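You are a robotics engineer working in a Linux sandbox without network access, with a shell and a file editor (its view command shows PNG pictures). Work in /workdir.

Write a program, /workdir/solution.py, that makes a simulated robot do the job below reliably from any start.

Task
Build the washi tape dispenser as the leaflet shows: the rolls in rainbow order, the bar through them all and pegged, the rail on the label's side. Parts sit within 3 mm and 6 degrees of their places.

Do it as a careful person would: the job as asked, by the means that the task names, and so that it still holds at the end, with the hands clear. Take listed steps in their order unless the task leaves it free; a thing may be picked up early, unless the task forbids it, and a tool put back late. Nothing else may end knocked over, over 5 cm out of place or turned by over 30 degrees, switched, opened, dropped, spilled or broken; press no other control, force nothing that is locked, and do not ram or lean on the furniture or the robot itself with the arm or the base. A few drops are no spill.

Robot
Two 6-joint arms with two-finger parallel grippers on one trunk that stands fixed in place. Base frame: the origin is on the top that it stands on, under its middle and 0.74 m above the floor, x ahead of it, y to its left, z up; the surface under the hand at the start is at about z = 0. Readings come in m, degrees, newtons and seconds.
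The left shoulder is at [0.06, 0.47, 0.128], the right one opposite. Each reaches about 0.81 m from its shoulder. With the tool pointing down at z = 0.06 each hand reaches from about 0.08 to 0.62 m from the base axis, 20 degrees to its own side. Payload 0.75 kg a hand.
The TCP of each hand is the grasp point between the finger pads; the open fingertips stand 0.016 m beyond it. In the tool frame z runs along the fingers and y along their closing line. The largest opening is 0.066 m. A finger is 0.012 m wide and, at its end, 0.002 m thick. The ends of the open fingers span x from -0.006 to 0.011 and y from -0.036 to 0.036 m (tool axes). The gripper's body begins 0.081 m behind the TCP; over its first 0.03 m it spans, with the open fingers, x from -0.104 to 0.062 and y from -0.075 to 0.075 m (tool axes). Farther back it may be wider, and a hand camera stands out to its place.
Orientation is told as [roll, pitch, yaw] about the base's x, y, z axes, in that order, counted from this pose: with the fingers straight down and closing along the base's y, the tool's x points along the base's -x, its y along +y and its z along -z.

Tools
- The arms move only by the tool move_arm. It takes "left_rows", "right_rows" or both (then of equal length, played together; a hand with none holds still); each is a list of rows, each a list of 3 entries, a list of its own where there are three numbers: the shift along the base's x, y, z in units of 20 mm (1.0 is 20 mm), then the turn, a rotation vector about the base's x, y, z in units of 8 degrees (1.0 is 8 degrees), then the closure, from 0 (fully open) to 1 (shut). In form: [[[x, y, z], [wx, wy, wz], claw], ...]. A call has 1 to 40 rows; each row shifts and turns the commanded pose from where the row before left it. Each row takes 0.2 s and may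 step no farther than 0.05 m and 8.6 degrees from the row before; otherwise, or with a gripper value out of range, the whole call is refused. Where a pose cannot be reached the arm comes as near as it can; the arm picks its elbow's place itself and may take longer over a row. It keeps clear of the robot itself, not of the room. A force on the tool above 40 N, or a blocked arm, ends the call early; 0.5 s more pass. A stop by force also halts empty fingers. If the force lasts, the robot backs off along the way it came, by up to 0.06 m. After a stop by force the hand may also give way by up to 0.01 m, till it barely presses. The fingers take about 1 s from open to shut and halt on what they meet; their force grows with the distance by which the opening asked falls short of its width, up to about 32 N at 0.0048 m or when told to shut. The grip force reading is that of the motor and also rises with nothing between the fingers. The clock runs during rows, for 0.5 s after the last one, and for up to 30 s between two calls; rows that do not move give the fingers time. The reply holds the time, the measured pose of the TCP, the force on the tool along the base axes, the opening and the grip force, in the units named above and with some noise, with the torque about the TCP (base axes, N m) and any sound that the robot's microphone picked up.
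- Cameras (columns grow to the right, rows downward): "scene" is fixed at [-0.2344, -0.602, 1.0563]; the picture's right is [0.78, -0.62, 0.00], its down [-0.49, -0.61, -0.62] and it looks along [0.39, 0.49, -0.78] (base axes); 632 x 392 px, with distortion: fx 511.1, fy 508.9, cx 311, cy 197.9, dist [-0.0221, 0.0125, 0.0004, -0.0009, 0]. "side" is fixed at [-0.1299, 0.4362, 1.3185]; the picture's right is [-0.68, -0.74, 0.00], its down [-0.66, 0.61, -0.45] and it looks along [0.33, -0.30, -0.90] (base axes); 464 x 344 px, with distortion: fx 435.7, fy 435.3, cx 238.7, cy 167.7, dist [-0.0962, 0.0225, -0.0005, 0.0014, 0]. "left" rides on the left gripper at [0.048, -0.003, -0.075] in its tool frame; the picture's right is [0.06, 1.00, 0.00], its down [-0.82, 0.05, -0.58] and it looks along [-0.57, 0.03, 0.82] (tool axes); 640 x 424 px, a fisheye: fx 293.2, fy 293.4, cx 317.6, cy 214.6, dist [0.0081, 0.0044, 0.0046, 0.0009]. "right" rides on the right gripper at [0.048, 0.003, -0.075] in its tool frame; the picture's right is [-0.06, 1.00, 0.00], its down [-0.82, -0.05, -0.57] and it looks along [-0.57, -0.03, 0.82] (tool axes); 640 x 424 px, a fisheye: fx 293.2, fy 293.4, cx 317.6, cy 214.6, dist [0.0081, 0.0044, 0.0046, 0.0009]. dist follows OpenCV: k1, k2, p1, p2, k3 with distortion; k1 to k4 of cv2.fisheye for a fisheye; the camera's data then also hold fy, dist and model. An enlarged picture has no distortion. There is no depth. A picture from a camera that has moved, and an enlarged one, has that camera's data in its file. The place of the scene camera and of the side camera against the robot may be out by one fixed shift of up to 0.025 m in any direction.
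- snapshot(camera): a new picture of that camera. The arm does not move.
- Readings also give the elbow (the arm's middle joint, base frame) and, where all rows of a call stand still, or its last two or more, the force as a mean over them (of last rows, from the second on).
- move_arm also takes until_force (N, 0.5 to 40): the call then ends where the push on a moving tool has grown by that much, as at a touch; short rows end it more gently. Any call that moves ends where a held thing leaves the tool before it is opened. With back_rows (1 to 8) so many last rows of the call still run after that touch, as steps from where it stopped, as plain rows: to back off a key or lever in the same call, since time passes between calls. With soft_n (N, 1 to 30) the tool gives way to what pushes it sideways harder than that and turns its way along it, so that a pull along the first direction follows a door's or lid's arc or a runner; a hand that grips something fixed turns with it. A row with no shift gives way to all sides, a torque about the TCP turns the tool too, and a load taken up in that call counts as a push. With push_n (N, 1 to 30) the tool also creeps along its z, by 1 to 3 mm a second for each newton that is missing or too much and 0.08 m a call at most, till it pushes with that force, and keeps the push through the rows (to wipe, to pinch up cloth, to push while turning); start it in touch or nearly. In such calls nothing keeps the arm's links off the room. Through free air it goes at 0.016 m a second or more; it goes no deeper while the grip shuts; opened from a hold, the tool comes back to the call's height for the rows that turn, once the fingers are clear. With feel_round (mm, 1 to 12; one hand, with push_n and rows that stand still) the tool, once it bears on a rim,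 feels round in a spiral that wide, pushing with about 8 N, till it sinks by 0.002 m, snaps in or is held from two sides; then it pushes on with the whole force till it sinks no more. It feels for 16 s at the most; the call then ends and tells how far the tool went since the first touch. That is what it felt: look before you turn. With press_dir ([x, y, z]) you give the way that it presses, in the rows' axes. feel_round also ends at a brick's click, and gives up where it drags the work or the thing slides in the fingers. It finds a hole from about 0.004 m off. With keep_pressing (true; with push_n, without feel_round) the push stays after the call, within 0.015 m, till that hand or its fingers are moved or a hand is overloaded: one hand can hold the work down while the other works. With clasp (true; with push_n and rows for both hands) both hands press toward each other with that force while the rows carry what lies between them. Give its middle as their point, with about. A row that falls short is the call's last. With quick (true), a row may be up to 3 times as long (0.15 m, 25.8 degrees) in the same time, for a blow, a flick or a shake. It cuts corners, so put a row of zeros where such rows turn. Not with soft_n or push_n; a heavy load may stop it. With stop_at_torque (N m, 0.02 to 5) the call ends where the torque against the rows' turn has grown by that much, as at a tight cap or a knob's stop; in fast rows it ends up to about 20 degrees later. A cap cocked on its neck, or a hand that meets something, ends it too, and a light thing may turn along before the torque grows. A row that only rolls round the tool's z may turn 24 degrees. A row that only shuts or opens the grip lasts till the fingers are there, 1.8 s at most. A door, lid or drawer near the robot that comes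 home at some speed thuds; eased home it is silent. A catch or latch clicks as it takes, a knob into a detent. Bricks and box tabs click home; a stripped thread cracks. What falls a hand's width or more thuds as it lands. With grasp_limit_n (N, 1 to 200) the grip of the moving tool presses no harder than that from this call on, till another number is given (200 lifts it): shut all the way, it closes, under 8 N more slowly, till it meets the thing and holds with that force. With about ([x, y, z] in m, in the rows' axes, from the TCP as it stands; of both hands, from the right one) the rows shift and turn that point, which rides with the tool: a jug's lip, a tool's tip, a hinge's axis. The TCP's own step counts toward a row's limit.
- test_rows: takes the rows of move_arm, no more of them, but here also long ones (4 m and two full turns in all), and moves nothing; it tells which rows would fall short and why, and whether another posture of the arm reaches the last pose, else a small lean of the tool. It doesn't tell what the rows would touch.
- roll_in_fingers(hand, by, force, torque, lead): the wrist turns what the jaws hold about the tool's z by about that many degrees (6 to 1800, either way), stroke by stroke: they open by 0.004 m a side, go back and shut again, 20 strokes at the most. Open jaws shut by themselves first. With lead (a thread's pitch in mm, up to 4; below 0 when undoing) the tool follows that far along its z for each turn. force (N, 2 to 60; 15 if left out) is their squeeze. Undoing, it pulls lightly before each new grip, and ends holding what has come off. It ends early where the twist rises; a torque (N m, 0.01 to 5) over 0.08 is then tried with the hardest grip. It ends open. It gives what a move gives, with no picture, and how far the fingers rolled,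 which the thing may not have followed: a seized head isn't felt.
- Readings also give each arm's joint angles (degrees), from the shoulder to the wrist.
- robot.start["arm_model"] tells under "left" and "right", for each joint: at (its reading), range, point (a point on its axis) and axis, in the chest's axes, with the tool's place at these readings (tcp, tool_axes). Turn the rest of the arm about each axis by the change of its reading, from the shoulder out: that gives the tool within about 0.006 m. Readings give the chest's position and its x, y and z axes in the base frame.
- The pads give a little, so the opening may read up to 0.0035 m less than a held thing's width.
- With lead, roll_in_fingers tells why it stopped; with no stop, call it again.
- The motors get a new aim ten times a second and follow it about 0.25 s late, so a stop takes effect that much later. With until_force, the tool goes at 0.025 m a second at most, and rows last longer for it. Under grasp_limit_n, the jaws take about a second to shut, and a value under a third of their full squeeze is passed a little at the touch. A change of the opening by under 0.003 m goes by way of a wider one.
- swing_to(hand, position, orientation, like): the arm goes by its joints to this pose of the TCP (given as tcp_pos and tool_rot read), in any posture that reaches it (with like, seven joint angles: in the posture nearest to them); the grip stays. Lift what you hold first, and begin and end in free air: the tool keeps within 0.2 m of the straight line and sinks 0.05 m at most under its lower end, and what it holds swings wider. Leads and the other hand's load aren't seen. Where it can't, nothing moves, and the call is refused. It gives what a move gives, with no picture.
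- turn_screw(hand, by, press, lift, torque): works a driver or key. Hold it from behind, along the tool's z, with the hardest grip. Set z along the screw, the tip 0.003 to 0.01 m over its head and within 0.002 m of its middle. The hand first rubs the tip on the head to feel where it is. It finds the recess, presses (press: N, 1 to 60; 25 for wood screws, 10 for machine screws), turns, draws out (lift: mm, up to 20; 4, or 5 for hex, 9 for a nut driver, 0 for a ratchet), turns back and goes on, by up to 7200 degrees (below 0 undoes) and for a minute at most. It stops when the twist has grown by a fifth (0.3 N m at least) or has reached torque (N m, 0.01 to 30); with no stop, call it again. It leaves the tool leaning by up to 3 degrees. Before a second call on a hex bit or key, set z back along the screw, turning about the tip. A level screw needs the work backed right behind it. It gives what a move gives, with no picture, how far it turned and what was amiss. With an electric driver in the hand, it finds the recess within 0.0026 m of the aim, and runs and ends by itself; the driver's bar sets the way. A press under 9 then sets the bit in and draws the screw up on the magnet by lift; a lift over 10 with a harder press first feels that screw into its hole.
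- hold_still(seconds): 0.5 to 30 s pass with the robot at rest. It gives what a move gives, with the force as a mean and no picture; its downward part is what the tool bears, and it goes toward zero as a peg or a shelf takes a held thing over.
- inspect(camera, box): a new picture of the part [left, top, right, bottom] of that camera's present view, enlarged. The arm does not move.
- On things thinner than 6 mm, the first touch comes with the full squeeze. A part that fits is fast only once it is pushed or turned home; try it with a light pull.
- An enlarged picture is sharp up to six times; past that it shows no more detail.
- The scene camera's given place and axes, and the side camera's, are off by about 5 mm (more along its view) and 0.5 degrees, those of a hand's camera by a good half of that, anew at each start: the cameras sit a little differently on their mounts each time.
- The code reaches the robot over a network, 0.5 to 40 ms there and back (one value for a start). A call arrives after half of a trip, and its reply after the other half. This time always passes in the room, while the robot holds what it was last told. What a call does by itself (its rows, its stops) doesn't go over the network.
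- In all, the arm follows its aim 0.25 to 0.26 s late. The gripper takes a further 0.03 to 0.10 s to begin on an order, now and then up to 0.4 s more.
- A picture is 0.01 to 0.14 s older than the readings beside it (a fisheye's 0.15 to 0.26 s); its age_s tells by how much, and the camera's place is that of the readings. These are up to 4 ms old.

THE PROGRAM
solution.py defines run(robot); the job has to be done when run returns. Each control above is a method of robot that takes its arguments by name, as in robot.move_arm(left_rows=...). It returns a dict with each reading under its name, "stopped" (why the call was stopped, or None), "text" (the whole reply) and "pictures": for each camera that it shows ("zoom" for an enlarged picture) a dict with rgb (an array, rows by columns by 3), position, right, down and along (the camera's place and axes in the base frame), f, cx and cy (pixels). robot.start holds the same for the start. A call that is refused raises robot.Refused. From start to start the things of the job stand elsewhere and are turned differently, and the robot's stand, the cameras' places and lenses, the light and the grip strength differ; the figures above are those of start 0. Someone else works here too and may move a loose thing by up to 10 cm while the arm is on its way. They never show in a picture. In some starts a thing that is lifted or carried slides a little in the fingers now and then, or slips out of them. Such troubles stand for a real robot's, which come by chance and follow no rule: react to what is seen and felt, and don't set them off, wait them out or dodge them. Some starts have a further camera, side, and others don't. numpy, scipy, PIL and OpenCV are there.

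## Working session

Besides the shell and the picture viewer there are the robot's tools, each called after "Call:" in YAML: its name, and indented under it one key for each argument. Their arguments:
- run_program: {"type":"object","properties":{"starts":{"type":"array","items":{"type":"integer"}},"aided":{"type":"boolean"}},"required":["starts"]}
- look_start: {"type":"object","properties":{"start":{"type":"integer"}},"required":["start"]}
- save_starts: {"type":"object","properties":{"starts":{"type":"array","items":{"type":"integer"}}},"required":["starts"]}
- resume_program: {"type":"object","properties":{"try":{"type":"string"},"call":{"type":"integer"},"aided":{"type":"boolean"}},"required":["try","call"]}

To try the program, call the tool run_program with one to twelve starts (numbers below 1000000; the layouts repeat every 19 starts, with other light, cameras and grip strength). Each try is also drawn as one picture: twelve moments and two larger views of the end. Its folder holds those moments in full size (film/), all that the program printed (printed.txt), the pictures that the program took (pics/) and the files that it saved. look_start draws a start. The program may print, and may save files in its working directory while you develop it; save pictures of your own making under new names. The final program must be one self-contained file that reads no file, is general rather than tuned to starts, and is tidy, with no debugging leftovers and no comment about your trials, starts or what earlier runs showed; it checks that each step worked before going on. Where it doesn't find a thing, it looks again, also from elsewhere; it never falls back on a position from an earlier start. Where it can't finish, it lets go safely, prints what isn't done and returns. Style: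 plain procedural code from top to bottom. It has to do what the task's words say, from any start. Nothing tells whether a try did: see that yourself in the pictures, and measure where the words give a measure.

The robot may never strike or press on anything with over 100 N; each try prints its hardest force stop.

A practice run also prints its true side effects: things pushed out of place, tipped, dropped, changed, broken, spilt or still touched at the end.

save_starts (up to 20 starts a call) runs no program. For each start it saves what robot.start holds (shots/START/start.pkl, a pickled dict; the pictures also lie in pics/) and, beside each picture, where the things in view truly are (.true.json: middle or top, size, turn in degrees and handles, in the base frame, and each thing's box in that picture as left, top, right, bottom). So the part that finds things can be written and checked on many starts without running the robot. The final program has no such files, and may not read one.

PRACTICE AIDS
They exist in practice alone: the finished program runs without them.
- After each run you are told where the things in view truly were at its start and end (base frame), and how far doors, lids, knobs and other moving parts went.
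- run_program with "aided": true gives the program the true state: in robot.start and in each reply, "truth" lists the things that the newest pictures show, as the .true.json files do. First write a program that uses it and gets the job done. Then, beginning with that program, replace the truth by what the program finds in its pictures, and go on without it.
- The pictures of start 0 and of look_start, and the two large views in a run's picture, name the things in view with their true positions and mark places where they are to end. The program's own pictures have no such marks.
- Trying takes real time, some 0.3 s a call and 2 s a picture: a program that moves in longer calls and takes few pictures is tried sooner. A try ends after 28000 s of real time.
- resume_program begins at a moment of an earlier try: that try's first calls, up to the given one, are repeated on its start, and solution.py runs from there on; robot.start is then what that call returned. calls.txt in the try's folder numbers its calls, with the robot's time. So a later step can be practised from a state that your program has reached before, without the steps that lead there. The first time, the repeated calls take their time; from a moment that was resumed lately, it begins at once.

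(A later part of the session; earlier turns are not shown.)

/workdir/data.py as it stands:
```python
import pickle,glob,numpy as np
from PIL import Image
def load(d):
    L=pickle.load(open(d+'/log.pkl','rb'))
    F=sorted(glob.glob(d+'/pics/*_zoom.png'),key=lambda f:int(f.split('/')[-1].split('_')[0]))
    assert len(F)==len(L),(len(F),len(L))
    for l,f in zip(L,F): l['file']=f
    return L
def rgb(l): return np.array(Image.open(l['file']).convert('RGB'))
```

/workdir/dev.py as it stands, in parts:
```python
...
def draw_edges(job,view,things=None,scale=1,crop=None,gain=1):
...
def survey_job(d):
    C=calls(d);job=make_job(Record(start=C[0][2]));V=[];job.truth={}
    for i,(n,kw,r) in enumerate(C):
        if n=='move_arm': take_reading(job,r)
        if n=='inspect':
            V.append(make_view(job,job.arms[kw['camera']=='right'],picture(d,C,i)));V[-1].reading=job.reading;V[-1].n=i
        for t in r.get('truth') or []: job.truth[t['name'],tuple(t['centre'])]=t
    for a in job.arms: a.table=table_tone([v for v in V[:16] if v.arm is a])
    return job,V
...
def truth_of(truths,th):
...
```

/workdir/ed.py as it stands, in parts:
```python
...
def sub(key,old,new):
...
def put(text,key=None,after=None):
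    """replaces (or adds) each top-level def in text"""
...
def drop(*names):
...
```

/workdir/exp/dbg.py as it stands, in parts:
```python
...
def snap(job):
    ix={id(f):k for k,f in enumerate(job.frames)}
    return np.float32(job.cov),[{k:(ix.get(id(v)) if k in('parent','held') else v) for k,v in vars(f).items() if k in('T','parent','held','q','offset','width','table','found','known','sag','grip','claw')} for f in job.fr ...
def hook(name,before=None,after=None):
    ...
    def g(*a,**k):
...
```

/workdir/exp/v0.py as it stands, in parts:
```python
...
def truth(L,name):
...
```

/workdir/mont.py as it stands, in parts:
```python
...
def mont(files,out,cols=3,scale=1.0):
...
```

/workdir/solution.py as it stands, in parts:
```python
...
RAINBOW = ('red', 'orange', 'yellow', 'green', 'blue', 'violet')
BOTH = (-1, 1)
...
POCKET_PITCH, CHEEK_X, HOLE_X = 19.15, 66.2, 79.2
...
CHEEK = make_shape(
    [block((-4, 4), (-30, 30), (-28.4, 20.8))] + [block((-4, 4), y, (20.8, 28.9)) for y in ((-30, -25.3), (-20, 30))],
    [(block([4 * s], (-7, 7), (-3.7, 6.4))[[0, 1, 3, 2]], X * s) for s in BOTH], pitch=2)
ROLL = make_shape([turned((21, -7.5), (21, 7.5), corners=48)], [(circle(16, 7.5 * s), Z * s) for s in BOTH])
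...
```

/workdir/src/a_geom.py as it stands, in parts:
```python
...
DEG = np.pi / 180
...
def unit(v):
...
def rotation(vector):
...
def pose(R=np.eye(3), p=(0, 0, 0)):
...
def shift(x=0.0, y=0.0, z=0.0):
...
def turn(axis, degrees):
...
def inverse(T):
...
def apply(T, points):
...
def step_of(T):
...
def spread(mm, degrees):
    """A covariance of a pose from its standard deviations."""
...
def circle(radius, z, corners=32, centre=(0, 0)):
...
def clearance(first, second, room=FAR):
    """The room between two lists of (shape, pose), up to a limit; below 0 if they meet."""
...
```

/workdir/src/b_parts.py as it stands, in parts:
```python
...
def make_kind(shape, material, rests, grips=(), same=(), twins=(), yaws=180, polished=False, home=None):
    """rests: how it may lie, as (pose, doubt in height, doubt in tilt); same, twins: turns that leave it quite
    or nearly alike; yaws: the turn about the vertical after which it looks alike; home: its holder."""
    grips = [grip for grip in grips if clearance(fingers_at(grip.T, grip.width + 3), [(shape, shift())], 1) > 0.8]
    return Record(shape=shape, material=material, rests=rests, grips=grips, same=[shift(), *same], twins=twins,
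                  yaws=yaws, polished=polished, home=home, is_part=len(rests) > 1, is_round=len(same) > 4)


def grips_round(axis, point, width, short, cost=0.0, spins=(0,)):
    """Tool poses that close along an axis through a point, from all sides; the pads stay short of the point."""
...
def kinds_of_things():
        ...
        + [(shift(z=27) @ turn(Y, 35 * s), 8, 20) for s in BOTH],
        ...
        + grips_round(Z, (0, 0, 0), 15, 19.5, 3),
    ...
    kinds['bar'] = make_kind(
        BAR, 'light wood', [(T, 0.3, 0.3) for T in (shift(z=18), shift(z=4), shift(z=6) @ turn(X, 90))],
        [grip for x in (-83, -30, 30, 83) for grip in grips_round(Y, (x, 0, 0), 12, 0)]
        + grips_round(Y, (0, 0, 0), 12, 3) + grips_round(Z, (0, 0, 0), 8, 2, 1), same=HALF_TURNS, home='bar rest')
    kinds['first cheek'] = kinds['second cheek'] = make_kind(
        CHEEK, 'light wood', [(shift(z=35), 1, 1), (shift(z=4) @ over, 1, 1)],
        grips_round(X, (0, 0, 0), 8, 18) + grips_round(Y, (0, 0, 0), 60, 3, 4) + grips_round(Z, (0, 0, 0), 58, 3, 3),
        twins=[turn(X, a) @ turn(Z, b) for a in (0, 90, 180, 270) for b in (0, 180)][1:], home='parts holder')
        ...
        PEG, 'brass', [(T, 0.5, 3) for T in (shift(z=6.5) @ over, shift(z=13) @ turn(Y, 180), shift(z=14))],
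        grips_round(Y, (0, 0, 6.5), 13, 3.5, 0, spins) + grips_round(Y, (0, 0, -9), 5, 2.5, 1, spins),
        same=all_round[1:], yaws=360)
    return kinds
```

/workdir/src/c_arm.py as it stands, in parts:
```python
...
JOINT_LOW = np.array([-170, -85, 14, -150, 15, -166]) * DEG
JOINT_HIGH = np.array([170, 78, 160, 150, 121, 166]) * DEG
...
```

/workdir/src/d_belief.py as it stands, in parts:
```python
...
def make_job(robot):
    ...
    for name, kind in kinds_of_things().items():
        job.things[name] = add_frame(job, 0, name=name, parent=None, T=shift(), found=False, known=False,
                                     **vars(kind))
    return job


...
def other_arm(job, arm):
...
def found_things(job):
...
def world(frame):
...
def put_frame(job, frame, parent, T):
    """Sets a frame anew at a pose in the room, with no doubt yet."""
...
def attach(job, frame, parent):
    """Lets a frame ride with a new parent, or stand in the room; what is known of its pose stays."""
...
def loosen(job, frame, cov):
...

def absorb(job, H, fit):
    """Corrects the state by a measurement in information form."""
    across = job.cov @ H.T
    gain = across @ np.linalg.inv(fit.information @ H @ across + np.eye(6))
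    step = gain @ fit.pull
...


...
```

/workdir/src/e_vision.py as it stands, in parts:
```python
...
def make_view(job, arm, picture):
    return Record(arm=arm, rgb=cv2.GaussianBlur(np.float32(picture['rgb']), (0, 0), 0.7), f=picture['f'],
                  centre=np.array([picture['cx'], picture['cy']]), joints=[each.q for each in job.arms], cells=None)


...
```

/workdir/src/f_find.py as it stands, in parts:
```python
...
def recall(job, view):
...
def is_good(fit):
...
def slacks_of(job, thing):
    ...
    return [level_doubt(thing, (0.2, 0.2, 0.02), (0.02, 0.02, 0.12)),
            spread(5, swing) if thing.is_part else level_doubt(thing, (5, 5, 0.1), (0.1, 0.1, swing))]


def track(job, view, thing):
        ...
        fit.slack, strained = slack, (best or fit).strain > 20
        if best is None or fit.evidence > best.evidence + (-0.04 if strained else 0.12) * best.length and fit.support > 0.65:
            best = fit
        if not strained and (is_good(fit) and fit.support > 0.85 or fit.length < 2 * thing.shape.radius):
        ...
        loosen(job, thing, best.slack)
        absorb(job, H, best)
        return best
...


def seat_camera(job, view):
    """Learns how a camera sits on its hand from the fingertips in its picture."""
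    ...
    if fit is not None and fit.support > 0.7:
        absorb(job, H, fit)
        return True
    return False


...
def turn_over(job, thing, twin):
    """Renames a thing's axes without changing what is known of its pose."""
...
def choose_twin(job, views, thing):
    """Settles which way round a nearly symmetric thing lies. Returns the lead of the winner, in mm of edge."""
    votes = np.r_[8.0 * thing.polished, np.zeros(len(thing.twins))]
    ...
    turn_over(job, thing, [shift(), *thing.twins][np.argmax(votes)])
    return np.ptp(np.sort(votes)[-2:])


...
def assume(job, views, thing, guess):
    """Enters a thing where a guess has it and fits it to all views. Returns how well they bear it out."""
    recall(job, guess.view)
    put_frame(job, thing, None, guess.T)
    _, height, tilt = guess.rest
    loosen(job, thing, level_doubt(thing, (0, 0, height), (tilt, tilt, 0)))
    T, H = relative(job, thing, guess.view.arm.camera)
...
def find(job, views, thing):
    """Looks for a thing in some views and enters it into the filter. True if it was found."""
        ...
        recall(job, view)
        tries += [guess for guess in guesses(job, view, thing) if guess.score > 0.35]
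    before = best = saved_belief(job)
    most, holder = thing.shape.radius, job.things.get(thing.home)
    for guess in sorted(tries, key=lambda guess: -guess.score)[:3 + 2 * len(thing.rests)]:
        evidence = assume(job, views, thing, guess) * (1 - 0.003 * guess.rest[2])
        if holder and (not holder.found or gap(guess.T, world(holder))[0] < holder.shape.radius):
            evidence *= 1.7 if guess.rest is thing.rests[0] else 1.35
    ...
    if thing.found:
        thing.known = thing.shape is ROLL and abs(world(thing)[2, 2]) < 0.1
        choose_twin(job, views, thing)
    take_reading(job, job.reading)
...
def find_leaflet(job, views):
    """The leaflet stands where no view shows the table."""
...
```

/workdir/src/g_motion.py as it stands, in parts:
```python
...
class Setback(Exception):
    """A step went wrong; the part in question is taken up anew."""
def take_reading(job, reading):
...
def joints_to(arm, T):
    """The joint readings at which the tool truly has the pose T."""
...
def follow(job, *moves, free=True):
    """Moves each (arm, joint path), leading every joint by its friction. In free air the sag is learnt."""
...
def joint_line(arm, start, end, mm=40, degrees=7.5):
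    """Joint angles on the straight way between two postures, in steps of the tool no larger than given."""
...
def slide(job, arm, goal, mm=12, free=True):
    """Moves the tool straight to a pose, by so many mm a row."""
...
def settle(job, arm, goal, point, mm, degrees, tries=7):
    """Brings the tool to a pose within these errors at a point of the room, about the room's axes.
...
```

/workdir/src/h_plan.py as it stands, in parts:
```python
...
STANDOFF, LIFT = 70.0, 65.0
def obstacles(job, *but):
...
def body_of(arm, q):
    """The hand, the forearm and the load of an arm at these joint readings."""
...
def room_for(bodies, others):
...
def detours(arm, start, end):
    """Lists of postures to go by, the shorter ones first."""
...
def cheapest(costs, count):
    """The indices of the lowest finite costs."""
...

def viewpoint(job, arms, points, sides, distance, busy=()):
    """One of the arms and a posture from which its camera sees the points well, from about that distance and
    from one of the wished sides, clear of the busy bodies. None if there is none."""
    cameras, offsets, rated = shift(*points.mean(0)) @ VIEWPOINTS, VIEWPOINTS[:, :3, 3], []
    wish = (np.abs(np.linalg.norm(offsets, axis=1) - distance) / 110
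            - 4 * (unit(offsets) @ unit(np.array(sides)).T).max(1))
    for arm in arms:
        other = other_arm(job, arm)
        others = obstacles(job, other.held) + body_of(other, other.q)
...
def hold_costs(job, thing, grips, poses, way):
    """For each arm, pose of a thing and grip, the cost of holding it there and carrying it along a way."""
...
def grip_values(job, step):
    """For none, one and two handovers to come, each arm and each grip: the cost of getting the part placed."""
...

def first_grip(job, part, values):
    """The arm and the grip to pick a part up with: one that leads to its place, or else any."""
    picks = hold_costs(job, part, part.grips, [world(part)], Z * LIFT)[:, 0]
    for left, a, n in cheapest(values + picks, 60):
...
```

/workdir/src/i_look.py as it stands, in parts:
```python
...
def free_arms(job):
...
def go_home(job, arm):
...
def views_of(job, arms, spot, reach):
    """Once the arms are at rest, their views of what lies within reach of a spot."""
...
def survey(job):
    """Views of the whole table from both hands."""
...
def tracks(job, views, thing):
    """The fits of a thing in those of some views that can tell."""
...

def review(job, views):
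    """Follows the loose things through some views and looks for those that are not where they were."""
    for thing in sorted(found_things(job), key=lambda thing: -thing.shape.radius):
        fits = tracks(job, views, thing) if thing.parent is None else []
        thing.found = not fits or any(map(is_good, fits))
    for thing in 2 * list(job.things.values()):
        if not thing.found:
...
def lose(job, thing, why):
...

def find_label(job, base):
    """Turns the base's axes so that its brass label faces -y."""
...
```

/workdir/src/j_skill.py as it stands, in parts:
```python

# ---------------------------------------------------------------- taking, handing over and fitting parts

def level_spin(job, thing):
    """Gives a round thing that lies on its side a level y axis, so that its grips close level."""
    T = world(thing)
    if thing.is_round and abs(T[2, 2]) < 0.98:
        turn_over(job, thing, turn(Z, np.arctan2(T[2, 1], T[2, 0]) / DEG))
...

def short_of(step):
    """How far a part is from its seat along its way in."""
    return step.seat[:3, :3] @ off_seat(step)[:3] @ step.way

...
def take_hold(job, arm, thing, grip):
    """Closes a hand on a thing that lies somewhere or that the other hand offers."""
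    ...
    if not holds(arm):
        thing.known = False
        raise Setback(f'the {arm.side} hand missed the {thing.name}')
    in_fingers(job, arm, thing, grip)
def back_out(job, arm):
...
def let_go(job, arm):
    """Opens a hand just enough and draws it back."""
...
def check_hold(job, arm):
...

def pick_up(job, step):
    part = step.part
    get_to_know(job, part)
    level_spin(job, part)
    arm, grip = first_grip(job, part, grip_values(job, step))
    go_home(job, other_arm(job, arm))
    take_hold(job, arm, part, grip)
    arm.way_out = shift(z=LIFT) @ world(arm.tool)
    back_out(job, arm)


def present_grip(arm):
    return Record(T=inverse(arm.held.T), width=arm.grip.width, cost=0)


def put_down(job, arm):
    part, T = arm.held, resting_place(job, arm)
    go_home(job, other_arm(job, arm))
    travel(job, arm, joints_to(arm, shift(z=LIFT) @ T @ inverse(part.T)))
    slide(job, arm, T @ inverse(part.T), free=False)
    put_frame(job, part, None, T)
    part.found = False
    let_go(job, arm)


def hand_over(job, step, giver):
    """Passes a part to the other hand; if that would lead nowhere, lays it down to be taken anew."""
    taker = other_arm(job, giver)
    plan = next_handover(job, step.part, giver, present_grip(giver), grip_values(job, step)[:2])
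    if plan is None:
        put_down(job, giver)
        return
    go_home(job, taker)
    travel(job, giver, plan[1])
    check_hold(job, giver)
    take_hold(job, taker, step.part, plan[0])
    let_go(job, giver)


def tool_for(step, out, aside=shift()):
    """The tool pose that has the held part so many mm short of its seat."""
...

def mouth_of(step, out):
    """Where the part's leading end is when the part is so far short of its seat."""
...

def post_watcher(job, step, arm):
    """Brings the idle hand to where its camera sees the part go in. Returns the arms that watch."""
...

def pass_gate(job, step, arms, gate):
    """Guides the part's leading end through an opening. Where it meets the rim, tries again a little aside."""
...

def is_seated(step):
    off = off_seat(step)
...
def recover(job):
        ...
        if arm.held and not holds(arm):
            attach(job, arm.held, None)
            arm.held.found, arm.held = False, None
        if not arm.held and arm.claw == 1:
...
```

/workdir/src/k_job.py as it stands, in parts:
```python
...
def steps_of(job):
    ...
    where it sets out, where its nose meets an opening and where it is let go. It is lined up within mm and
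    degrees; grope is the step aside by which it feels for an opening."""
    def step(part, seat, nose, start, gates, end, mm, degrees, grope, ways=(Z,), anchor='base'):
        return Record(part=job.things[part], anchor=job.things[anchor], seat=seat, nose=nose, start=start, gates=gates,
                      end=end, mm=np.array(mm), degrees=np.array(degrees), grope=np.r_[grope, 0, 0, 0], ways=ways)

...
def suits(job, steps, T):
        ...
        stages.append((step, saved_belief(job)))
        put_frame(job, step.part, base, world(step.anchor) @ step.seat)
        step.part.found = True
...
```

```bash
cd /workdir && cat > /tmp/e.py <<'EOF'
from ed import *
sub('d_','''def absorb(job, H, fit):
    """Corrects the state by a measurement in information form."""''','''def absorb(job, H, fit, rough=0):
    """Corrects the state by a measurement in information form; rough is the error that its model adds."""''')
sub('d_',"fit.information @ H @ across + np.eye(6)","fit.information @ (H @ across + rough) + np.eye(6)")
sub('b_',"is_part=len(rests) > 1, is_round=len(same) > 4)","is_part=len(rests) > 1, is_round=len(same) > 4,\n                  rough=spread(0.1, 0.1) if grips else spread(1.5, 0.7))")
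sub('f_',"absorb(job, H, best)","absorb(job, H, best, thing.rough)")
sub('f_',"""        if best is None or fit.evidence > best.evidence + (-0.04 if strained else 0.12) * best.length and fit.support > 0.65:
            best = fit""","""        if best is None or (fit.evidence > best.evidence + (-0.04 if strained else 0.12) * best.length
                            and fit.support > (0.65 if is_good(best) else 0.6)):
            best = fit""")
sub('f_',"""    absorb(job, H, fit)
    evidence = fit.evidence""","""    absorb(job, H, fit, thing.rough)
    evidence = fit.evidence""")
sub('f_',"""    _, height, tilt = guess.rest
""","""    height, tilt = np.maximum(guess.rest[1:], (15, 10)) if has_strayed(thing) else guess.rest[1:]
    put_frame(job, thing, None, guess.T)
""")
sub('f_',"""    recall(job, guess.view)
    put_frame(job, thing, None, guess.T)
""","""    recall(job, guess.view)
""")
put('''
def has_strayed(thing):
    """A missing part that had been seen may have fallen onto other things."""
    return thing.is_part and thing.T[:3, 3].any()
''',after='guesses')
sub('f_',"""if guess.score > 0.35]
""","""if guess.score > 0.35]
    tries = sorted(tries, key=lambda guess: -guess.score)[:3 + 2 * len(thing.rests)]
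    if has_strayed(thing):
        tries += [Record(T=T, view=view, rest=thing.rests[0])
                  for T in (world(thing), world(job.things['base']) @ thing.seat) for view in views]
""")
sub('f_',"for guess in sorted(tries, key=lambda guess: -guess.score)[:3 + 2 * len(thing.rests)]:","for guess in tries:")
sub('d_',"parent=None, T=shift(), found=False, known=False,\n                                     **vars(kind))","parent=None, T=shift(), seat=shift(), found=False,\n                                     known=False, **vars(kind))")
sub('f_','''Returns the lead of the winner, in mm of edge."""''','''Says whether that is sure."""''')
sub('f_',"return np.ptp(np.sort(votes)[-2:])","return len(votes) < 3 or np.ptp(np.sort(votes)[-2:]) > 15")
sub('f_',"thing.known = thing.shape is ROLL and abs(world(thing)[2, 2]) < 0.1\n","thing.known = False\n")
sub('i_',"""    review(job, views)
    find_leaflet(job, views)
""","""    review(job, views)
    find_leaflet(job, views)
    for thing in found_things(job):
        thing.known = thing.shape is ROLL and abs(world(thing)[2, 2]) < 0.1
""")
sub('e_',"joints=[each.q for each in job.arms], cells=None)","joints=[each.q for each in job.arms],\n                  eye=world(arm.camera)[:3, 3], cells=None)")
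sub('b_',"""        [grip for x in (-83, -30, 30, 83) for grip in grips_round(Y, (x, 0, 0), 12, 0)]
""","""        [grip for x in (-83, -30, 30, 83) for grip in grips_round(Y, (x, 0, 0), 12, 0)]
""")
sub('b_',"""    kinds['first cheek'] =""","""    for grip in kinds['bar'].grips:
        camera_looks_away = grip.T[0, 0] * grip.T[0, 3] < -40
        grip.cost += 4 * camera_looks_away
    kinds['first cheek'] =""")
sub('b_',"+ grips_round(Y, (0, 0, -9), 5, 2.5, 1, spins),","+ grips_round(Y, (0, 0, -9), 5, 2.5, 1, spins)\n        + grips_round(Z, (0, 0, -0.5), 27, 3.5, 4),")
sub('b_',"CHEEK, 'light wood', [(shift(z=35), 1, 1), (shift(z=4) @ over, 1, 1)],","CHEEK, 'light wood', [(shift(z=35), 1, 1), (shift(z=4) @ over, 1, 1)]\n        + [(shift(z=22) @ turn(Y, 55 * s), 8, 15) for s in BOTH],")
put('''
def route(job, arm, end, margin=22):
    """A path of joint readings to a posture that keeps a margin from all things, but for its ends; or None."""
    other = other_arm(job, arm)
    others = obstacles(job, arm.held, other.held) + body_of(other, other.q)
    ends = [(q, room_for(body_of(arm, q), others) - 2) for q in (arm.q, end)]

    def is_free(q):
        least = min(margin, *(room + 2.3 * margin * np.abs(q - at).max() for at, room in ends))
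        return room_for(body_of(arm, q), others) > least

    for detour in detours(arm, arm.q, end):
        corners = [arm.q, *(np.clip(q, JOINT_LOW, JOINT_HIGH) for q in detour), end]
        legs = list(zip(corners, corners[1:]))
        if all(is_free(q) for a, b in legs for q in joint_line(arm, a, b, 20)):
            return [q for a, b in legs for q in joint_line(arm, a, b) + [b]][:-1]
    return None


def travel(job, arm, end):
    path = route(job, arm, end) or route(job, arm, end, 8)
    if path is None:
        raise Setback(f'the {arm.side} arm has no free way')
    follow(job, (arm, path))
''')
sub('h_','''def viewpoint(job, arms, points, sides, distance, busy=()):
    """One of the arms and a posture from which its camera sees the points well, from about that distance and
    from one of the wished sides, clear of the busy bodies. None if there is none."""''','''def viewpoint(job, arms, points, sides, distance, tried=(), busy=()):
    """One of the arms and a posture from which its camera sees the points well: from about that distance, from
    one of the wished sides but none that an eye has tried, and clear of the busy bodies. None if there is none."""''')
sub('h_',""".T).max(1))
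    for arm in arms:""",""".T).max(1)
            + sum(3 * (unit(offsets) @ unit(eye - points.mean(0)) > 0.85) for eye in tried))
    for arm in arms:""")
put('''
def go_and_see(job, points, sides, distance, reach, earlier=()):
    """Takes a free hand's camera to where it sees the points anew. Returns that view in a list, or no view."""
    point = viewpoint(job, free_arms(job), points, sides, distance, [view.eye for view in earlier])
    if point is None:
        return []
    travel(job, point.arm, point.q)
    return views_of(job, [point.arm], points.mean(0), reach)


def search(job, thing):
    """Looks for a missing thing where it was last, then at its holder, then all over the table."""
    for spot in [world(each)[:3, 3] for each in (thing, job.things.get(thing.home)) if each]:
        if spot.any() and not thing.found:
            views = []
            for side in (Y, -Y):
                views += go_and_see(job, circle(60, 25, 8, spot), [Z + 0.3 * side], 280, 220, views)
            review(job, views)
    if not thing.found and len(free_arms(job)) == 2:
        for arm in job.arms:
            go_home(job, arm)
        review(job, survey(job))
    if not thing.found:
        raise Setback(f'the {thing.name} is not to be seen')
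''')
put('''
def examine(job, part):
    """Looks at a part from near and from several sides, till it is sure how the part lies."""
    T, views, good = world(part), [], 0
    face = T[:3, np.argmin(part.shape.high - part.shape.low)] * (0.8 if part.shape is CHEEK else 0.3)
    for s in 2 * BOTH:
        new = go_and_see(job, apply(T, part.shape.points[::5]), [Z + s * face], 170, part.shape.radius + 50, views)
        good += sum(map(is_good, tracks(job, new, part)))
        views += new
        if good > 1 and choose_twin(job, views, part):
            return
        if len(views) > 1 and not good:
            break
    lose(job, part, 'is not where it was')


def get_to_know(job, thing):
    """Finds a thing if need be and sees from near how it lies."""
    if not thing.found:
        search(job, thing)
    if not thing.known:
        (examine if thing.is_part else find_label)(job, thing)
    thing.known = True
''',after='find_label')
drop('short_of','tool_for','off_seat','mouth_of','watch','post_watcher','line_up','pass_gate','fit_in','is_seated','mount')
put('''
def seat_of(step):
    """A part's seat in the room. Where it goes into loose parts, the seat follows their marks."""
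    T = world(step.base) @ step.part.seat
    marks = [apply(world(thing), point) for thing, point in step.marks]
    if marks:
        T = pose(rotation(np.cross(T[:3, 0], unit(marks[-1] - marks[0]))) @ T[:3, :3], np.mean(marks, 0))
    return T


def along_base(step, vector):
    return world(step.base)[:3, :3] @ vector


def tool_for(step, out, aside=0):
    """The tool pose that has the held part so many mm short of its seat."""
    return shift(*along_base(step, step.way * out + aside)) @ seat_of(step) @ inverse(step.part.T)


def mouth_of(step, out):
    """Where the part's leading end is when the part is so far short of its seat."""
    return seat_of(step)[:3, 3] + along_base(step, step.way * (out - step.nose))


def nearest_same(step):
    """Of the turns that leave a part alike, the one that brings its axes nearest to its seat's."""
    T = inverse(seat_of(step)) @ world(step.part)
    return max(step.part.same, key=lambda same: np.trace(T @ same))


def off_seat(step):
    """The step from a part's seat to where it is; a round part's spin doesn't count."""
    off = step_of(inverse(seat_of(step)) @ world(step.part) @ nearest_same(step))
    return off * (1, 1, 1, 1, 1, not step.part.is_round)


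def short_of(step):
    """How far a part has still to go along its way in, at the corner that lags most."""
    off = off_seat(step)
    return ((off[:3] + np.cross(off[3:], step.part.shape.points)) @ step.part.seat[:3, :3].T @ step.way).max()


def is_seated(step):
    off = off_seat(step)
    return step.part.found and np.linalg.norm(off[:3]) < 2.6 and np.linalg.norm(off[3:]) < 5.5 * DEG


def watch(job, step, arms):
    """Corrects the poses of a part and of what it goes into by new views; says whether the part showed."""
    views = views_of(job, arms, mouth_of(step, step.gates[0] + 15), 80 + 15 * len(step.marks[1:]))
    if not any(map(is_good, tracks(job, views, step.base))):
        lose(job, step.base, 'is not where it was')
    for thing, _ in step.marks:
        tracks(job, views, thing)
    return any(map(is_good, tracks(job, views, step.part)))


def post_watcher(job, step, arm):
    """Brings the idle hand to a new place from which its camera sees the part go in. Returns the arms that watch."""
    tools = [tool_for(step, out) for out in np.linspace(0, step.start, 5)] + [tool_for(step, 0) @ shift(z=-STANDOFF)]
    points = [mouth_of(step, step.gates[0] + out) + circle(7, 2, 4) for out in (3, 12, 25)]
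    points += [apply(world(thing), point) + circle(5, 4, 6) for thing, point in step.marks]
    point = viewpoint(job, free_arms(job), np.vstack(points), [along_base(step, side) for side in step.sides], 150,
                      step.eyes[-2:], [body for T in tools for body in body_of(arm, joints_to(arm, T))[:4]])
    if point is None:
        return [arm]
    travel(job, point.arm, point.q)
    step.eyes.append(world(point.arm.camera)[:3, 3])
    return [arm, point.arm]


def line_up(job, step, arms, out, aside, mm):
    """Holds the part still and in line, so far short of its seat."""
    for _ in range(2):
        if not watch(job, step, arms):
            raise Setback(f'the {step.part.name} does not show in the hand')
        if not settle(job, arms[0], tool_for(step, out, aside), mouth_of(step, out), mm, step.degrees):
            break


def gives_way(job, step, arms, out, aside):
    """Pushes the part on, to so far short of its seat; says whether it went along."""
    slide(job, arms[0], tool_for(step, out, aside), 4, free=False)
    return watch(job, step, arms) and short_of(step) < out + 5.3


def pass_gate(job, step, arms, gate):
    """Guides the part's leading end through an opening, and home after the last one. Where it meets the rim,
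    tries again, watched from elsewhere and then a little aside."""
    pushes = [out for out in [gate - 9] if out > step.end + 4] + [step.end] * (gate == step.gates[-1])
    for attempt, grope in enumerate(GROPES):
        aside = step.grope * np.roll(grope, np.argmax(np.abs(step.way)))
        slide(job, arms[0], tool_for(step, gate + 5, aside))
        if attempt % 3 == 1:
            arms[:] = post_watcher(job, step, arms[0])
        line_up(job, step, arms, gate + 5, aside, step.mm)
        if all(gives_way(job, step, arms, out, aside) for out in pushes):
            return
    raise Setback(f'the {step.part.name} does not go in')


def fit_in(job, step, arm):
    """Carries a part to its place, guides it in and lets go."""
    go_home(job, other_arm(job, arm))
    travel(job, arm, joints_to(arm, shift(z=25) @ tool_for(step, step.start)))
    arms = post_watcher(job, step, arm)
    watch(job, step, arms)
    slide(job, arm, tool_for(step, step.start))
    arm.way_out = tool_for(step, step.start)
    settle(job, arm, arm.way_out, mouth_of(step, step.start), step.mm + 1, step.degrees + 1)
    for gate in step.gates:
        pass_gate(job, step, arms, gate)
    if not step.way[2]:
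        line_up(job, step, arms, 0, 0, (0.8, 0.8, 2))
    put_frame(job, step.part, step.base, seat_of(step))
    loosen(job, step.part, spread(1.5, np.degrees(1.2 / step.part.shape.radius)))
    step.part.known = False
    let_go(job, arm)
    step.part.known = watch(job, step, arms) and is_seated(step)


def mount(job, step):
    """Does one step of the leaflet, from whatever state its part is in."""
    part = step.part
    get_to_know(job, step.base)
    for _ in range(8):
        if len(free_arms(job)) == 2:
            get_to_know(job, part)
            if is_seated(step):
                turn_over(job, part, nearest_same(step))
                attach(job, part, step.base)
                return
            pick_up(job, step)
        arm = next(arm for arm in job.arms if arm.held)
        check_hold(job, arm)
        for way, same, _ in cheapest(placing_costs(job, step, [present_grip(arm)])[:, arm.number], 1):
            step.way = step.ways[way]
            turn_over(job, part, inverse(part.same[same]))
            fit_in(job, step, arm)
        if arm.held:
            hand_over(job, step, arm)
    raise Setback(f'no hand gets the {part.name} in')
''',after='hand_over')
put('''
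def pick_up(job, step):
    """Lifts a part from where it lies, or draws it back if it is stuck on its way in."""
    part, way = step.part, Z * LIFT
    off = part.seat[:3, :3] @ off_seat(step)[:3]
    if not step.way[2] and np.linalg.norm(np.cross(off, step.way)) < 20 and abs(off @ step.way) < step.gates[0]:
        way = along_base(step, step.way * step.start - off)
    level_spin(job, part)
    arm, grip = first_grip(job, part, grip_values(job, step), way)
    go_home(job, other_arm(job, arm))
    take_hold(job, arm, part, grip)
    arm.way_out = shift(*way) @ world(arm.tool)
    back_out(job, arm)


def placing_costs(job, step, grips):
    """For each way in, arm, way round of the part and grip, the cost of putting a part in its place."""
    part, seat = step.part, seat_of(step)
    costs = []
    for way in step.ways:
        out = along_base(step, way * step.start)
        blocked = clearance([(part.shape, shift(*out) @ seat)], obstacles(job, part)) < 3
        costs.append(hold_costs(job, part, grips, seat @ np.array(part.same), out) + (np.inf if blocked else 0))
    return np.array(costs)


def steps_of(job):
    """The leaflet's steps. A part comes along one of its ways; start, gates and end are mm short of its seat:
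    where it sets out, where its nose meets an opening and where it is let go. It is watched from one of the
    sides and lined up within mm and degrees; grope is the step aside by which it feels for an opening."""
    def step(name, seat, nose, start, gates, end, mm, degrees, grope, ways=(Z,), marks=(), sides=across):
        job.things[name].seat = seat
        return Record(part=job.things[name], base=job.things['base'], nose=nose, start=start, gates=gates, end=end,
                      mm=np.array(mm), degrees=np.array(degrees), grope=grope, ways=ways, way=ways[0], sides=sides,
                      marks=[(job.things[thing], point) for thing, point in marks], eyes=[])

    ends = (('first', -1), ('second', 1))
    cheeks = [step(end + ' cheek', shift(CHEEK_X * s, 0, 36.6), 29, 45, [15], -3, (0.35, 0.35, 2), (1.5, 1.5, 0.7), 0.6)
              for end, s in ends]
    rolls = [step(colour + ' roll', shift(POCKET_PITCH * (k - 2.5), 0, 33) @ turn(Y, 90), 21, 60, [17], 0,
                  (0.5, 0.5, 3), 1.2, 0.8) for k, colour in enumerate(RAINBOW)]
    bar = step('bar', shift(z=37.7), 91, 180, [161, 100, 29], 0, 0.8, 0.6, 2, ways=(X, -X))
    pegs = [step(end + ' peg', shift(HOLE_X * s, 0, 41.5), 14, 45, [14], 3, (0.5, 0.5, 2), 3, 1.2,
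                 marks=[('bar', (HOLE_X * s, 0, 3.9))], sides=[*across, 0.7 * Z + s * X]) for end, s in ends]
    rail = step('rail', shift(0, -22.6, 63.6), 10, 35, [8], -3, (0.4, 0.4, 2), (1, 1, 0.3), 0.6,
                marks=[(end + ' cheek', (0, -22.6, 27)) for end, _ in ends], sides=[1.5 * Z + s * X for s in BOTH])
    return [*cheeks, *rolls, bar, *pegs, rail]
''')
sub('k_','''feels for an opening."""
''','''feels for an opening."""
    across = [0.7 * Z + s * Y for s in BOTH]

''')
sub('k_',"put_frame(job, step.part, base, world(step.anchor) @ step.seat)","put_frame(job, step.part, base, seat_of(step))")
sub('h_','def first_grip(job, part, values):','def first_grip(job, part, values, way):')
sub('h_','[world(part)], Z * LIFT)[:, 0]','[world(part)], way)[:, 0]')
sub('j_',"and fitting parts\n\ndef","and fitting parts\n\nGROPES = np.array([(0, 0, 0)] * 3 + [(0, 0, 1), (0, 0, -1), (0, 1, 0), (0, -1, 0), (0, 0, 0)])\n\n\ndef")
EOF
PYTHONPATH=. python3 /tmp/e.py; cat t_plan.py; export OMP_NUM_THREADS=1; python3 t_sur.py runs/013_start{19,23,27,28} > /tmp/a & python3 t_sur.py runs/013_start{31,34,36,35} >/tmp/b; wait; cat /tmp/a /tmp/b | sed -E 's/ +/ /g; s/\. / /g; s/\.\]/]/g; s/ tilt (89|90|91)\/90//g; s/ roll//g'
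```

```text
from dev import *
def sur(n):
    import os
    d=f'runs/013_start{n}';job,V=survey_job(d)
    if os.path.exists(d+'/st.pkl'): unsnap(job,pickle.load(open(d+'/st.pkl','rb')))
    else:
        for v in V[16:20:2]: take_reading(job,v.reading);seat_camera(job,v)
        S=V[:16];find_leaflet(job,S);review(job,S);find_leaflet(job,S)
        b=job.things['base'];T=world(b)
        if abs(wrap(np.arctan2(T[1,0],T[0,0])-truth_of(job.truth.values(),b)[0]['yaw']*DEG))>1: turn_over(job,b,turn(Z,180))
        pickle.dump(snap(job),open(d+'/st.pkl','wb'))
        for th in job.things.values():
            t,e=truth_of(job.truth.values(),th)
            if not th.found or t is None or np.abs(e).max()>15: print('  BAD',th.name,th.found,e)
        print('  leaflet',job.fixtures['leaflet'][1][:2,3],[t['centre'] for t in job.truth.values() if t['name']=='leaflet'])
    return job
if __name__=='__main__':
  for n in sys.argv[1:]:
    print(n);job=sur(n)
    t0=time.time();S=steps_of(job);b=job.things['base']
    if not suits(job,S,b.T):
        a,g,P=base_shift(job,S);print('  shift',a.side,s6(step_of(inverse(P[0])@P[-1])),round(time.time()-t0));b.T=P[-1]
    for st in S:
        t0=time.time();p=st.part;level_spin(job,p);v=grip_values(job,st);o=p.name.replace('first ','1').replace('second ','2')[:4]+':'
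        try:
            a,g=first_grip(job,p,v)
            for k in range(3):
                o+=a.side[0].upper()+('%.0f'%(np.arccos(-(world(p)@g.T)[2,2])/DEG) if k==0 else '')
                c=placing_costs(job,st,[g])[:,a.number].min()
                if np.isfinite(c): o+='(%.1f)'%c;break
                g,q=next_handover(job,p,a,g,v[:2]);a=other_arm(job,a)
        except Setback as e: o+='NONE'+str(v.min(2)[0])
        print(o+'/%.0fs'%(time.time()-t0),end=' ');put_frame(job,p,job.things['base'],world(st.anchor)@st.seat)
    print()
runs/013_start19 [True, True]
 base [-1 2 3] yaw 0; red [-1 2 -0]; orange [-1 4 1]; yellow [-1 3 1]; green [-1 6 -3]; blue [-1 2 -2]; violet [-0 5 -3]; holder [1 4 0] yaw 180; bar [-2 2 2] yaw -180; first cheek [ 8 1 -14] yaw 1; second cheek [ 4 0 -4] yaw 1; parts holder [ 4 4 -0] yaw -1; bar rest [-1 2 -0] yaw 0; rail [-1 1 -0] yaw -180; first peg [8 2 0]; second peg [3 6 0];
 leaflet [617.33 -53.81] [[0.62, -0.054, 0.133]] [array([-1.75, -0.36, 0.68, 5.09, 0.18, 4.53]), array([-1.55, -0.11, -0.69, 3.3 , 1.84, -2.29])] 29
runs/013_start23 [True, True]
 base [2 2 3] yaw -179; red [-0 3 -4]; orange NOT FOUND; yellow [ 2 2 -9] tilt 82/90; green [-1 4 -1]; blue [ 0 -2 -1]; violet [-1 4 0]; holder [-1 -1 0] yaw -179; bar [5 1 0] yaw -180; first cheek [ 9 7 -14] yaw -1; second cheek [ 5 2 -14] yaw 2; parts holder [ 1 1 -0] yaw 0; bar rest [ 5 -2 -0] yaw 0; rail [4 0 0] yaw -180; first peg [0 1 0]; second peg [-0 3 0];
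 leaflet [ 590.34 -152.79] [[0.587, -0.157, 0.133]] [array([-0.06, -0.3 , 1.09, 1.01, -1.05, 0.83]), array([ 0.2 , 0.15, -0.12, 0.7 , -0.97, 1.51])] 27
runs/013_start27 [True, True]
 base [-1 1 3] yaw 179; red [-1 -3 -2]; orange [3 1 2]; yellow [ 1 1 -0]; green [ 2 1 -1] tilt 88/90; blue [1 0 2]; violet [2 3 3]; holder NOT FOUND; bar [-3 -0 0] yaw 179; first cheek [ 4 -0 12] yaw -0; second cheek [ 9 -11 -8] yaw 2; parts holder [-0 -1 0] yaw -1; bar rest [-1 -1 -0] yaw -1; rail [-2 -2 0] yaw 179; first peg [4 0 0]; second peg [3 1 0];
 leaflet [603.83 -23.81] [[0.6, -0.02, 0.133]] [array([-0.65, -0.55, -0.02, 0.97, -1.23, 3.49]), array([-1.21, -0.14, -0.42, 1.81, 2.13, -0.94])] 27
runs/013_start28 [True, True]
 base [4 4 3] yaw -179; red [ 6 0 -11] tilt 93/90; orange [ 2 12 -7] tilt 79/90; yellow [ 5 2 -1]; green [ 7 3 -9] tilt 93/90; blue [ 6 -10 -1] tilt 108/90; violet [ 3 5 -4]; holder [4 9 0] yaw -180; bar [5 2 0] yaw 180; first cheek [4 5 2] yaw 0; second cheek [3 3 3] yaw 4; parts holder [2 5 0] yaw 0; bar rest [ 5 1 -0] yaw -0; rail [5 2 0] yaw 180; first peg [5 2 0]; second peg [4 1 0] tilt 92/90;
 leaflet [ 625.42 -172.42] [[0.623, -0.177, 0.133]] [array([ 0.14, -1.24, 0.87, 0.95, -0.08, 4.02]), array([-1.38, 0.14, -0.52, 4.34, -0.64, -0.65])] 27
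runs/013_start31 [True, True]
 base [ 7 -2 3] yaw 179; red [ 4 3 -6] tilt 92/90; orange [4 5 7]; yellow [ 6 -3 -1]; green [4 9 4] tilt 88/90; blue [ 1 -3 5] tilt 94/90; violet [ 4 19 -12] tilt 70/90; holder NOT FOUND; bar [ 2 -3 0] yaw 179; first cheek [17 -7 -1] yaw 4; second cheek [16 -6 6] yaw 4; parts holder [7 1 0] yaw -1; bar rest [ 2 -3 -0] yaw -1; rail [ 2 -4 0] yaw 179; first peg [ 1 -4 0]; second peg [7 0 7] tilt 93/90;
 leaflet [ 530.34 -248.78] [[0.525, -0.235, 0.133]] [array([-1.91, -0.58, -2.31, 2.99, 2.16, -1.53]), array([-0.93, 0.39, -0.61, 0.14, 0.8 , 2.34])] 33
runs/013_start34 [True, True]
 base [-1 -8 3] yaw 180; red [ 5 -4 -5]; orange [ 5 -3 -4] tilt 88/90; yellow [ 5 -5 -4]; green [ 5 -3 -3]; blue [ 2 -7 3] tilt 95/90; violet [ 6 -3 -5] tilt 84/90; holder [ 4 -13 0] yaw 179; bar [-1 -6 0] yaw 179; first cheek [ 8 -6 -1] yaw 2; second cheek [ 6 -7 -0] yaw -1; parts holder [ 4 -6 -0] yaw -0; bar rest [-2 -6 -0] yaw -1; rail [379 183 -0] yaw -158; first peg [ 7 -3 0]; second peg [ 3 -2 0] tilt 92/90;
 leaflet [ 585.84 -253.28] [[0.587, -0.24, 0.133]] [array([ 0.25, -0.2 , 0.15, -2.58, -1.71, 0.78]), array([ 0.66, 0.13, 0.35, -4.67, 0.72, -2.46])] 27
runs/013_start36 [True, True]
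 base [7 1 3] yaw -179; red [ 8 1 -0]; orange [ 8 -1 -1]; yellow [ 7 -0 -1]; green [8 1 1]; blue [ 9 5 -8] tilt 94/90; violet [ 8 -1 0]; holder [10 -3 0] yaw 179; bar [8 1 0] yaw 180; first cheek [12 -2 -1] yaw -0; second cheek [11 -0 2] yaw 1; parts holder [10 -3 -0] yaw -0; bar rest [ 8 1 -0] yaw -0; rail [8 2 0] yaw 180; first peg [7 1 0]; second peg [9 1 0];
 leaflet [ 625.42 -172.42] [[0.637, -0.168, 0.133]] [array([-0.49, -1.04, 1.6 , 1.19, -3.77, -2.42]), array([-0.92, -0.22, -0.02, 3.13, -2.51, 3.32])] 31
runs/013_start35 [True, True]
 base [ 6 -3 3] yaw 0; red [ 3 0 -1] tilt 87/90; orange [ 7 -2 4] tilt 28/152; yellow [10 -5 -6] tilt 96/90; green [ 7 -2 6] tilt 4/177; blue [6 2 6] tilt 2/180; violet [ 7 -4 4] tilt 31/150; holder [ 5 -2 0] yaw 180; bar [ 7 -4 0] yaw -180; first cheek [ 15 -10 -11] yaw 1; second cheek [ 14 -15 -15] yaw 2; parts holder [10 -5 -0] yaw 0; bar rest [ 6 -3 -0] yaw -0; rail [ 6 -4 0] yaw -180; first peg [ 6 -4 -1] yaw 8; second peg [ 7 -4 -1] yaw -15;
 leaflet [608.33 -97.3 ] [[0.596, -0.092, 0.133]] [array([ 0.88, -0.26, -0.12, -1.89, -1.13, -2.18]), array([ 0.47, 0.32, -0.31, -2.32, -1.53, 1.53])] 28
```

```bash
cd /workdir && cat > /tmp/t.py <<'EOF'
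import dev
from dev import *
job,V=survey_job(sys.argv[1])
for v in V[16:20:2]: take_reading(job,v.reading);seat_camera(job,v)
S=V[:16];find_leaflet(job,S);_a=dev.assume
def a(job,views,th,g):
    st=has_strayed(th);e=_a(job,views,th,g)
    if any(k in th.name for k in sys.argv[2:]): print(th.name,st,g.view.n,'%.2f'%getattr(g,'score',0),[g.rest is r for r in th.rests].index(True),g.T[:3,3],world(th)[:3,3],round(e))
    return e
dev.assume=a
for th in job.things.values(): find(job,S,th)
EOF
OMP_NUM_THREADS=1 PYTHONPATH=. python3 /tmp/t.py runs/013_start23 orange 'first cheek' | head -30
```

```text
Traceback (most recent call last):
  File "/tmp/t.py", line 1, in <module>
    import dev
  File "/workdir/dev.py", line 2, in <module>
    for f in sorted(glob.glob('/workdir/src/*.py')): exec(compile(open(f).read(),f,'exec'))
                                                     ~~~~^^^^^^^^^^^^^^^^^^^^^^^^^^^^^^^^^^
  File "/workdir/src/a_geom.py", line 4, in <module>
    import cv2
ModuleNotFoundError: No module named 'cv2'
```

```bash
cd /workdir && echo $PYTHONPATH; cat > py <<'EOF'
#!/bin/sh
cd /workdir; OMP_NUM_THREADS=1 PYTHONPATH=/workdir:$PYTHONPATH exec python3 "$@"
EOF
chmod +x py; ./py /tmp/t.py runs/013_start23 orange 'first cheek' | head -30
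```

```text
orange roll False 14 0.81 0 [142.33 279.26  27.  ] [142.33 279.26  27.  ] 0
orange roll False 11 0.79 0 [141.77 281.63  27.  ] [141.77 281.63  27.  ] 0
orange roll False 14 0.40 3 [140.47 284.89  27.  ] [140.47 284.89  27.  ] 0
orange roll False 11 0.38 2 [142.99 276.32  27.  ] [142.99 276.32  27.  ] 0
orange roll False 14 0.36 2 [145.35 266.38  27.  ] [145.35 266.38  27.  ] 0
first cheek False 11 0.65 0 [290.19  48.6   35.  ] [290.81  53.14  27.71] 390
first cheek False 12 0.61 0 [292.27  -9.8   35.  ] [293.78  -9.76  33.2 ] 443
first cheek False 8 0.57 0 [290.05  48.5   35.  ] [291.97  50.28  33.47] 368
first cheek False 6 0.50 0 [297.17  -8.1   35.  ] [298.05 -13.97  21.59] 461
first cheek False 6 0.48 2 [295.85  58.98  22.  ] [293.06  54.56  30.26] -281
first cheek False 9 0.46 2 [286.45  58.85  22.  ] [291.06  51.34  34.53] -266
first cheek False 5 0.44 3 [296.07 -21.66  22.  ] [294.26 -11.95  29.05] -340
first cheek False 11 0.43 0 [300.72  -1.48  35.  ] [300.72  -1.48  35.  ] 0
first cheek False 5 0.41 0 [288.96  43.15  35.  ] [291.8   54.36  24.6 ] 421
first cheek False 9 0.41 0 [279.87  47.73  35.  ] [279.87  47.73  35.  ] 0
first cheek False 6 0.40 2 [299.61  -1.2   22.  ] [300.98   4.66  12.76] -50
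```

```bash
cd /workdir && cat > /tmp/e.py <<'EOF'
from ed import *
drop('has_strayed')
sub('f_',"if has_strayed(thing) else","if thing.astray else")
sub('f_',"if has_strayed(thing):","if thing.astray:")
sub('f_',"spread(5, swing) if thing.is_part else","spread(5, swing) if thing.astray else")
sub('d_',"known=False, **vars(kind))","known=False, astray=False, **vars(kind))")
put('''
def give_up_on(job, thing):
    """Enters a thing as missing; a part may then lie in any way, also on other things."""
    attach(job, thing, None)
    thing.found, thing.astray = False, thing.is_part
''',after='tracks')
put('''
def lose(job, thing):
    give_up_on(job, thing)
    raise Setback(f'the {thing.name} is not where it was')
''')
import re,glob
for f in glob.glob('src/*.py'):
    s=open(f).read();open(f,'w').write(s.replace(", 'is not where it was')",")").replace('give_up_on','miss_thing'))
sub('i_',"        thing.found = not fits or any(map(is_good, fits))\n","        if fits and not any(map(is_good, fits)):\n            miss_thing(job, thing)\n")
sub('j_',"""            attach(job, arm.held, None)
            arm.held.found, arm.held = False, None""","""            miss_thing(job, arm.held)
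            arm.held = None""")
sub('j_',"""    put_frame(job, part, None, T)
    part.found = False
""","""    miss_thing(job, part)
""")
sub('j_',"        thing.known = False\n        raise Setback(f'the {arm.side} hand missed","        thing.known, thing.astray = False, thing.is_part\n        raise Setback(f'the {arm.side} hand missed")
for f in('dev.py','exp/dbg.py'):
    s=open(f).read();open(f,'w').write(s.replace("'known',","'known','astray',"))
EOF
./py /tmp/e.py; sed -i 's/has_strayed(th)/th.astray/' /tmp/t.py
cat > t_sur.py <<'EOF'
from dev import *
for n in sys.argv[1:]:
    d=sorted(glob.glob(f'runs/*{n}'))[-1] if 'start' in n else f'runs/013_start{n}'
    job,V=survey_job(d);t0=time.time()
    for v in V[16:18] if V[17].arm is not V[16].arm else V[16:20:2]: take_reading(job,v.reading);seat_camera(job,v)
    S=V[:16];find_leaflet(job,S);review(job,S);E=[];o=[]
    for th in job.things.values():
        t,e=truth_of(job.truth.values(),th)
        if not th.found: o.append(th.name+' NOT FOUND')
        elif t: E.append((th,t,e))
    m=np.median([e for _,_,e in E],0)*[1,1,0]
    for th,t,e in E:
        a=np.arccos(abs(world(th)[2,2]))/DEG-min(t['tilt'],180-t['tilt'])
        if np.abs((e-m)*[1,1,1.4]).max()>6 or abs(a)>5: o.append(f'{th.name} {(e-m).round()} {a:.0f}')
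    print(n,m.round(),*o,round(time.time()-t0))
    ims=[]
    for v in S[:12]: recall(job,v);ims.append(draw_edges(job,v)[:420])
    mont(ims,'v/a.png',3,.8)
EOF
python3 - <<'EOF'
s=open('/workdir/dev.py').read()
s=s.replace("        if n=='move_arm': take_reading(job,r)\n","        if len(V)>19: break\n        if n=='move_arm': take_reading(job,r)\n")
open('/workdir/dev.py','w').write(s)
EOF
./py t_sur.py 19 23 27 28 > /tmp/a & ./py t_sur.py 31 34 36 35 >/tmp/b; wait; cat /tmp/a /tmp/b
```

```text
19 [-2.  4. -0.] yellow roll [-3. -5. -1.] -17 violet roll [-0.  1. -2.] -9 rail [413. 307.  -0.] 2 first peg [ 8. -0.  0.] -1 27
23 [-1.  2. -0.] rail NOT FOUND yellow roll [0. 0. 6.] -2 green roll [ 0.  1. -7.] -2 blue roll [-0. -3. -6.] -2 second cheek [ 1.  3. -1.] 5 26
27 [1. 1. 0.] roll holder NOT FOUND 25
28 [3. 4. 0.] red roll [  1.  -1. -12.] -3 orange roll [  0.   9. -19.] -3 roll holder [-1.  7.  0.] 0 22
31 [ 2. -0.  0.] roll holder NOT FOUND red roll [ 1.  7. -5.] -2 orange roll [-0.  8.  9.] -0 yellow roll [ 3. -4. -8.] -9 green roll [-0. 11. -1.] -4 violet roll [-0.  6.  7.] -1 first cheek [13. -1.  0.] 2 second cheek [9. 4. 0.] 4 second peg [6. 3. 1.] -2 32
34 [ 4. -4. -0.] blue roll [-2. -6. -3.] -12 violet roll [ 2.  2. -4.] -7 roll holder [-1. -9.  0.] 0 bar rest [-6. -2. -0.] 0 rail [375. 187.  -0.] 0 23
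36 [8. 1. 0.] blue roll [-1.  1. -3.] -6 first cheek [10.  7. -2.] 6 29
35 [ 5. -2. -0.] orange roll [-1.  1.  4.] 1 green roll [-1.  0.  7.] 0 blue roll [-2.  1.  8.] 1 violet roll [-1. -1.  5.] 1 first cheek [ 3.  3. -0.] 7 23
```

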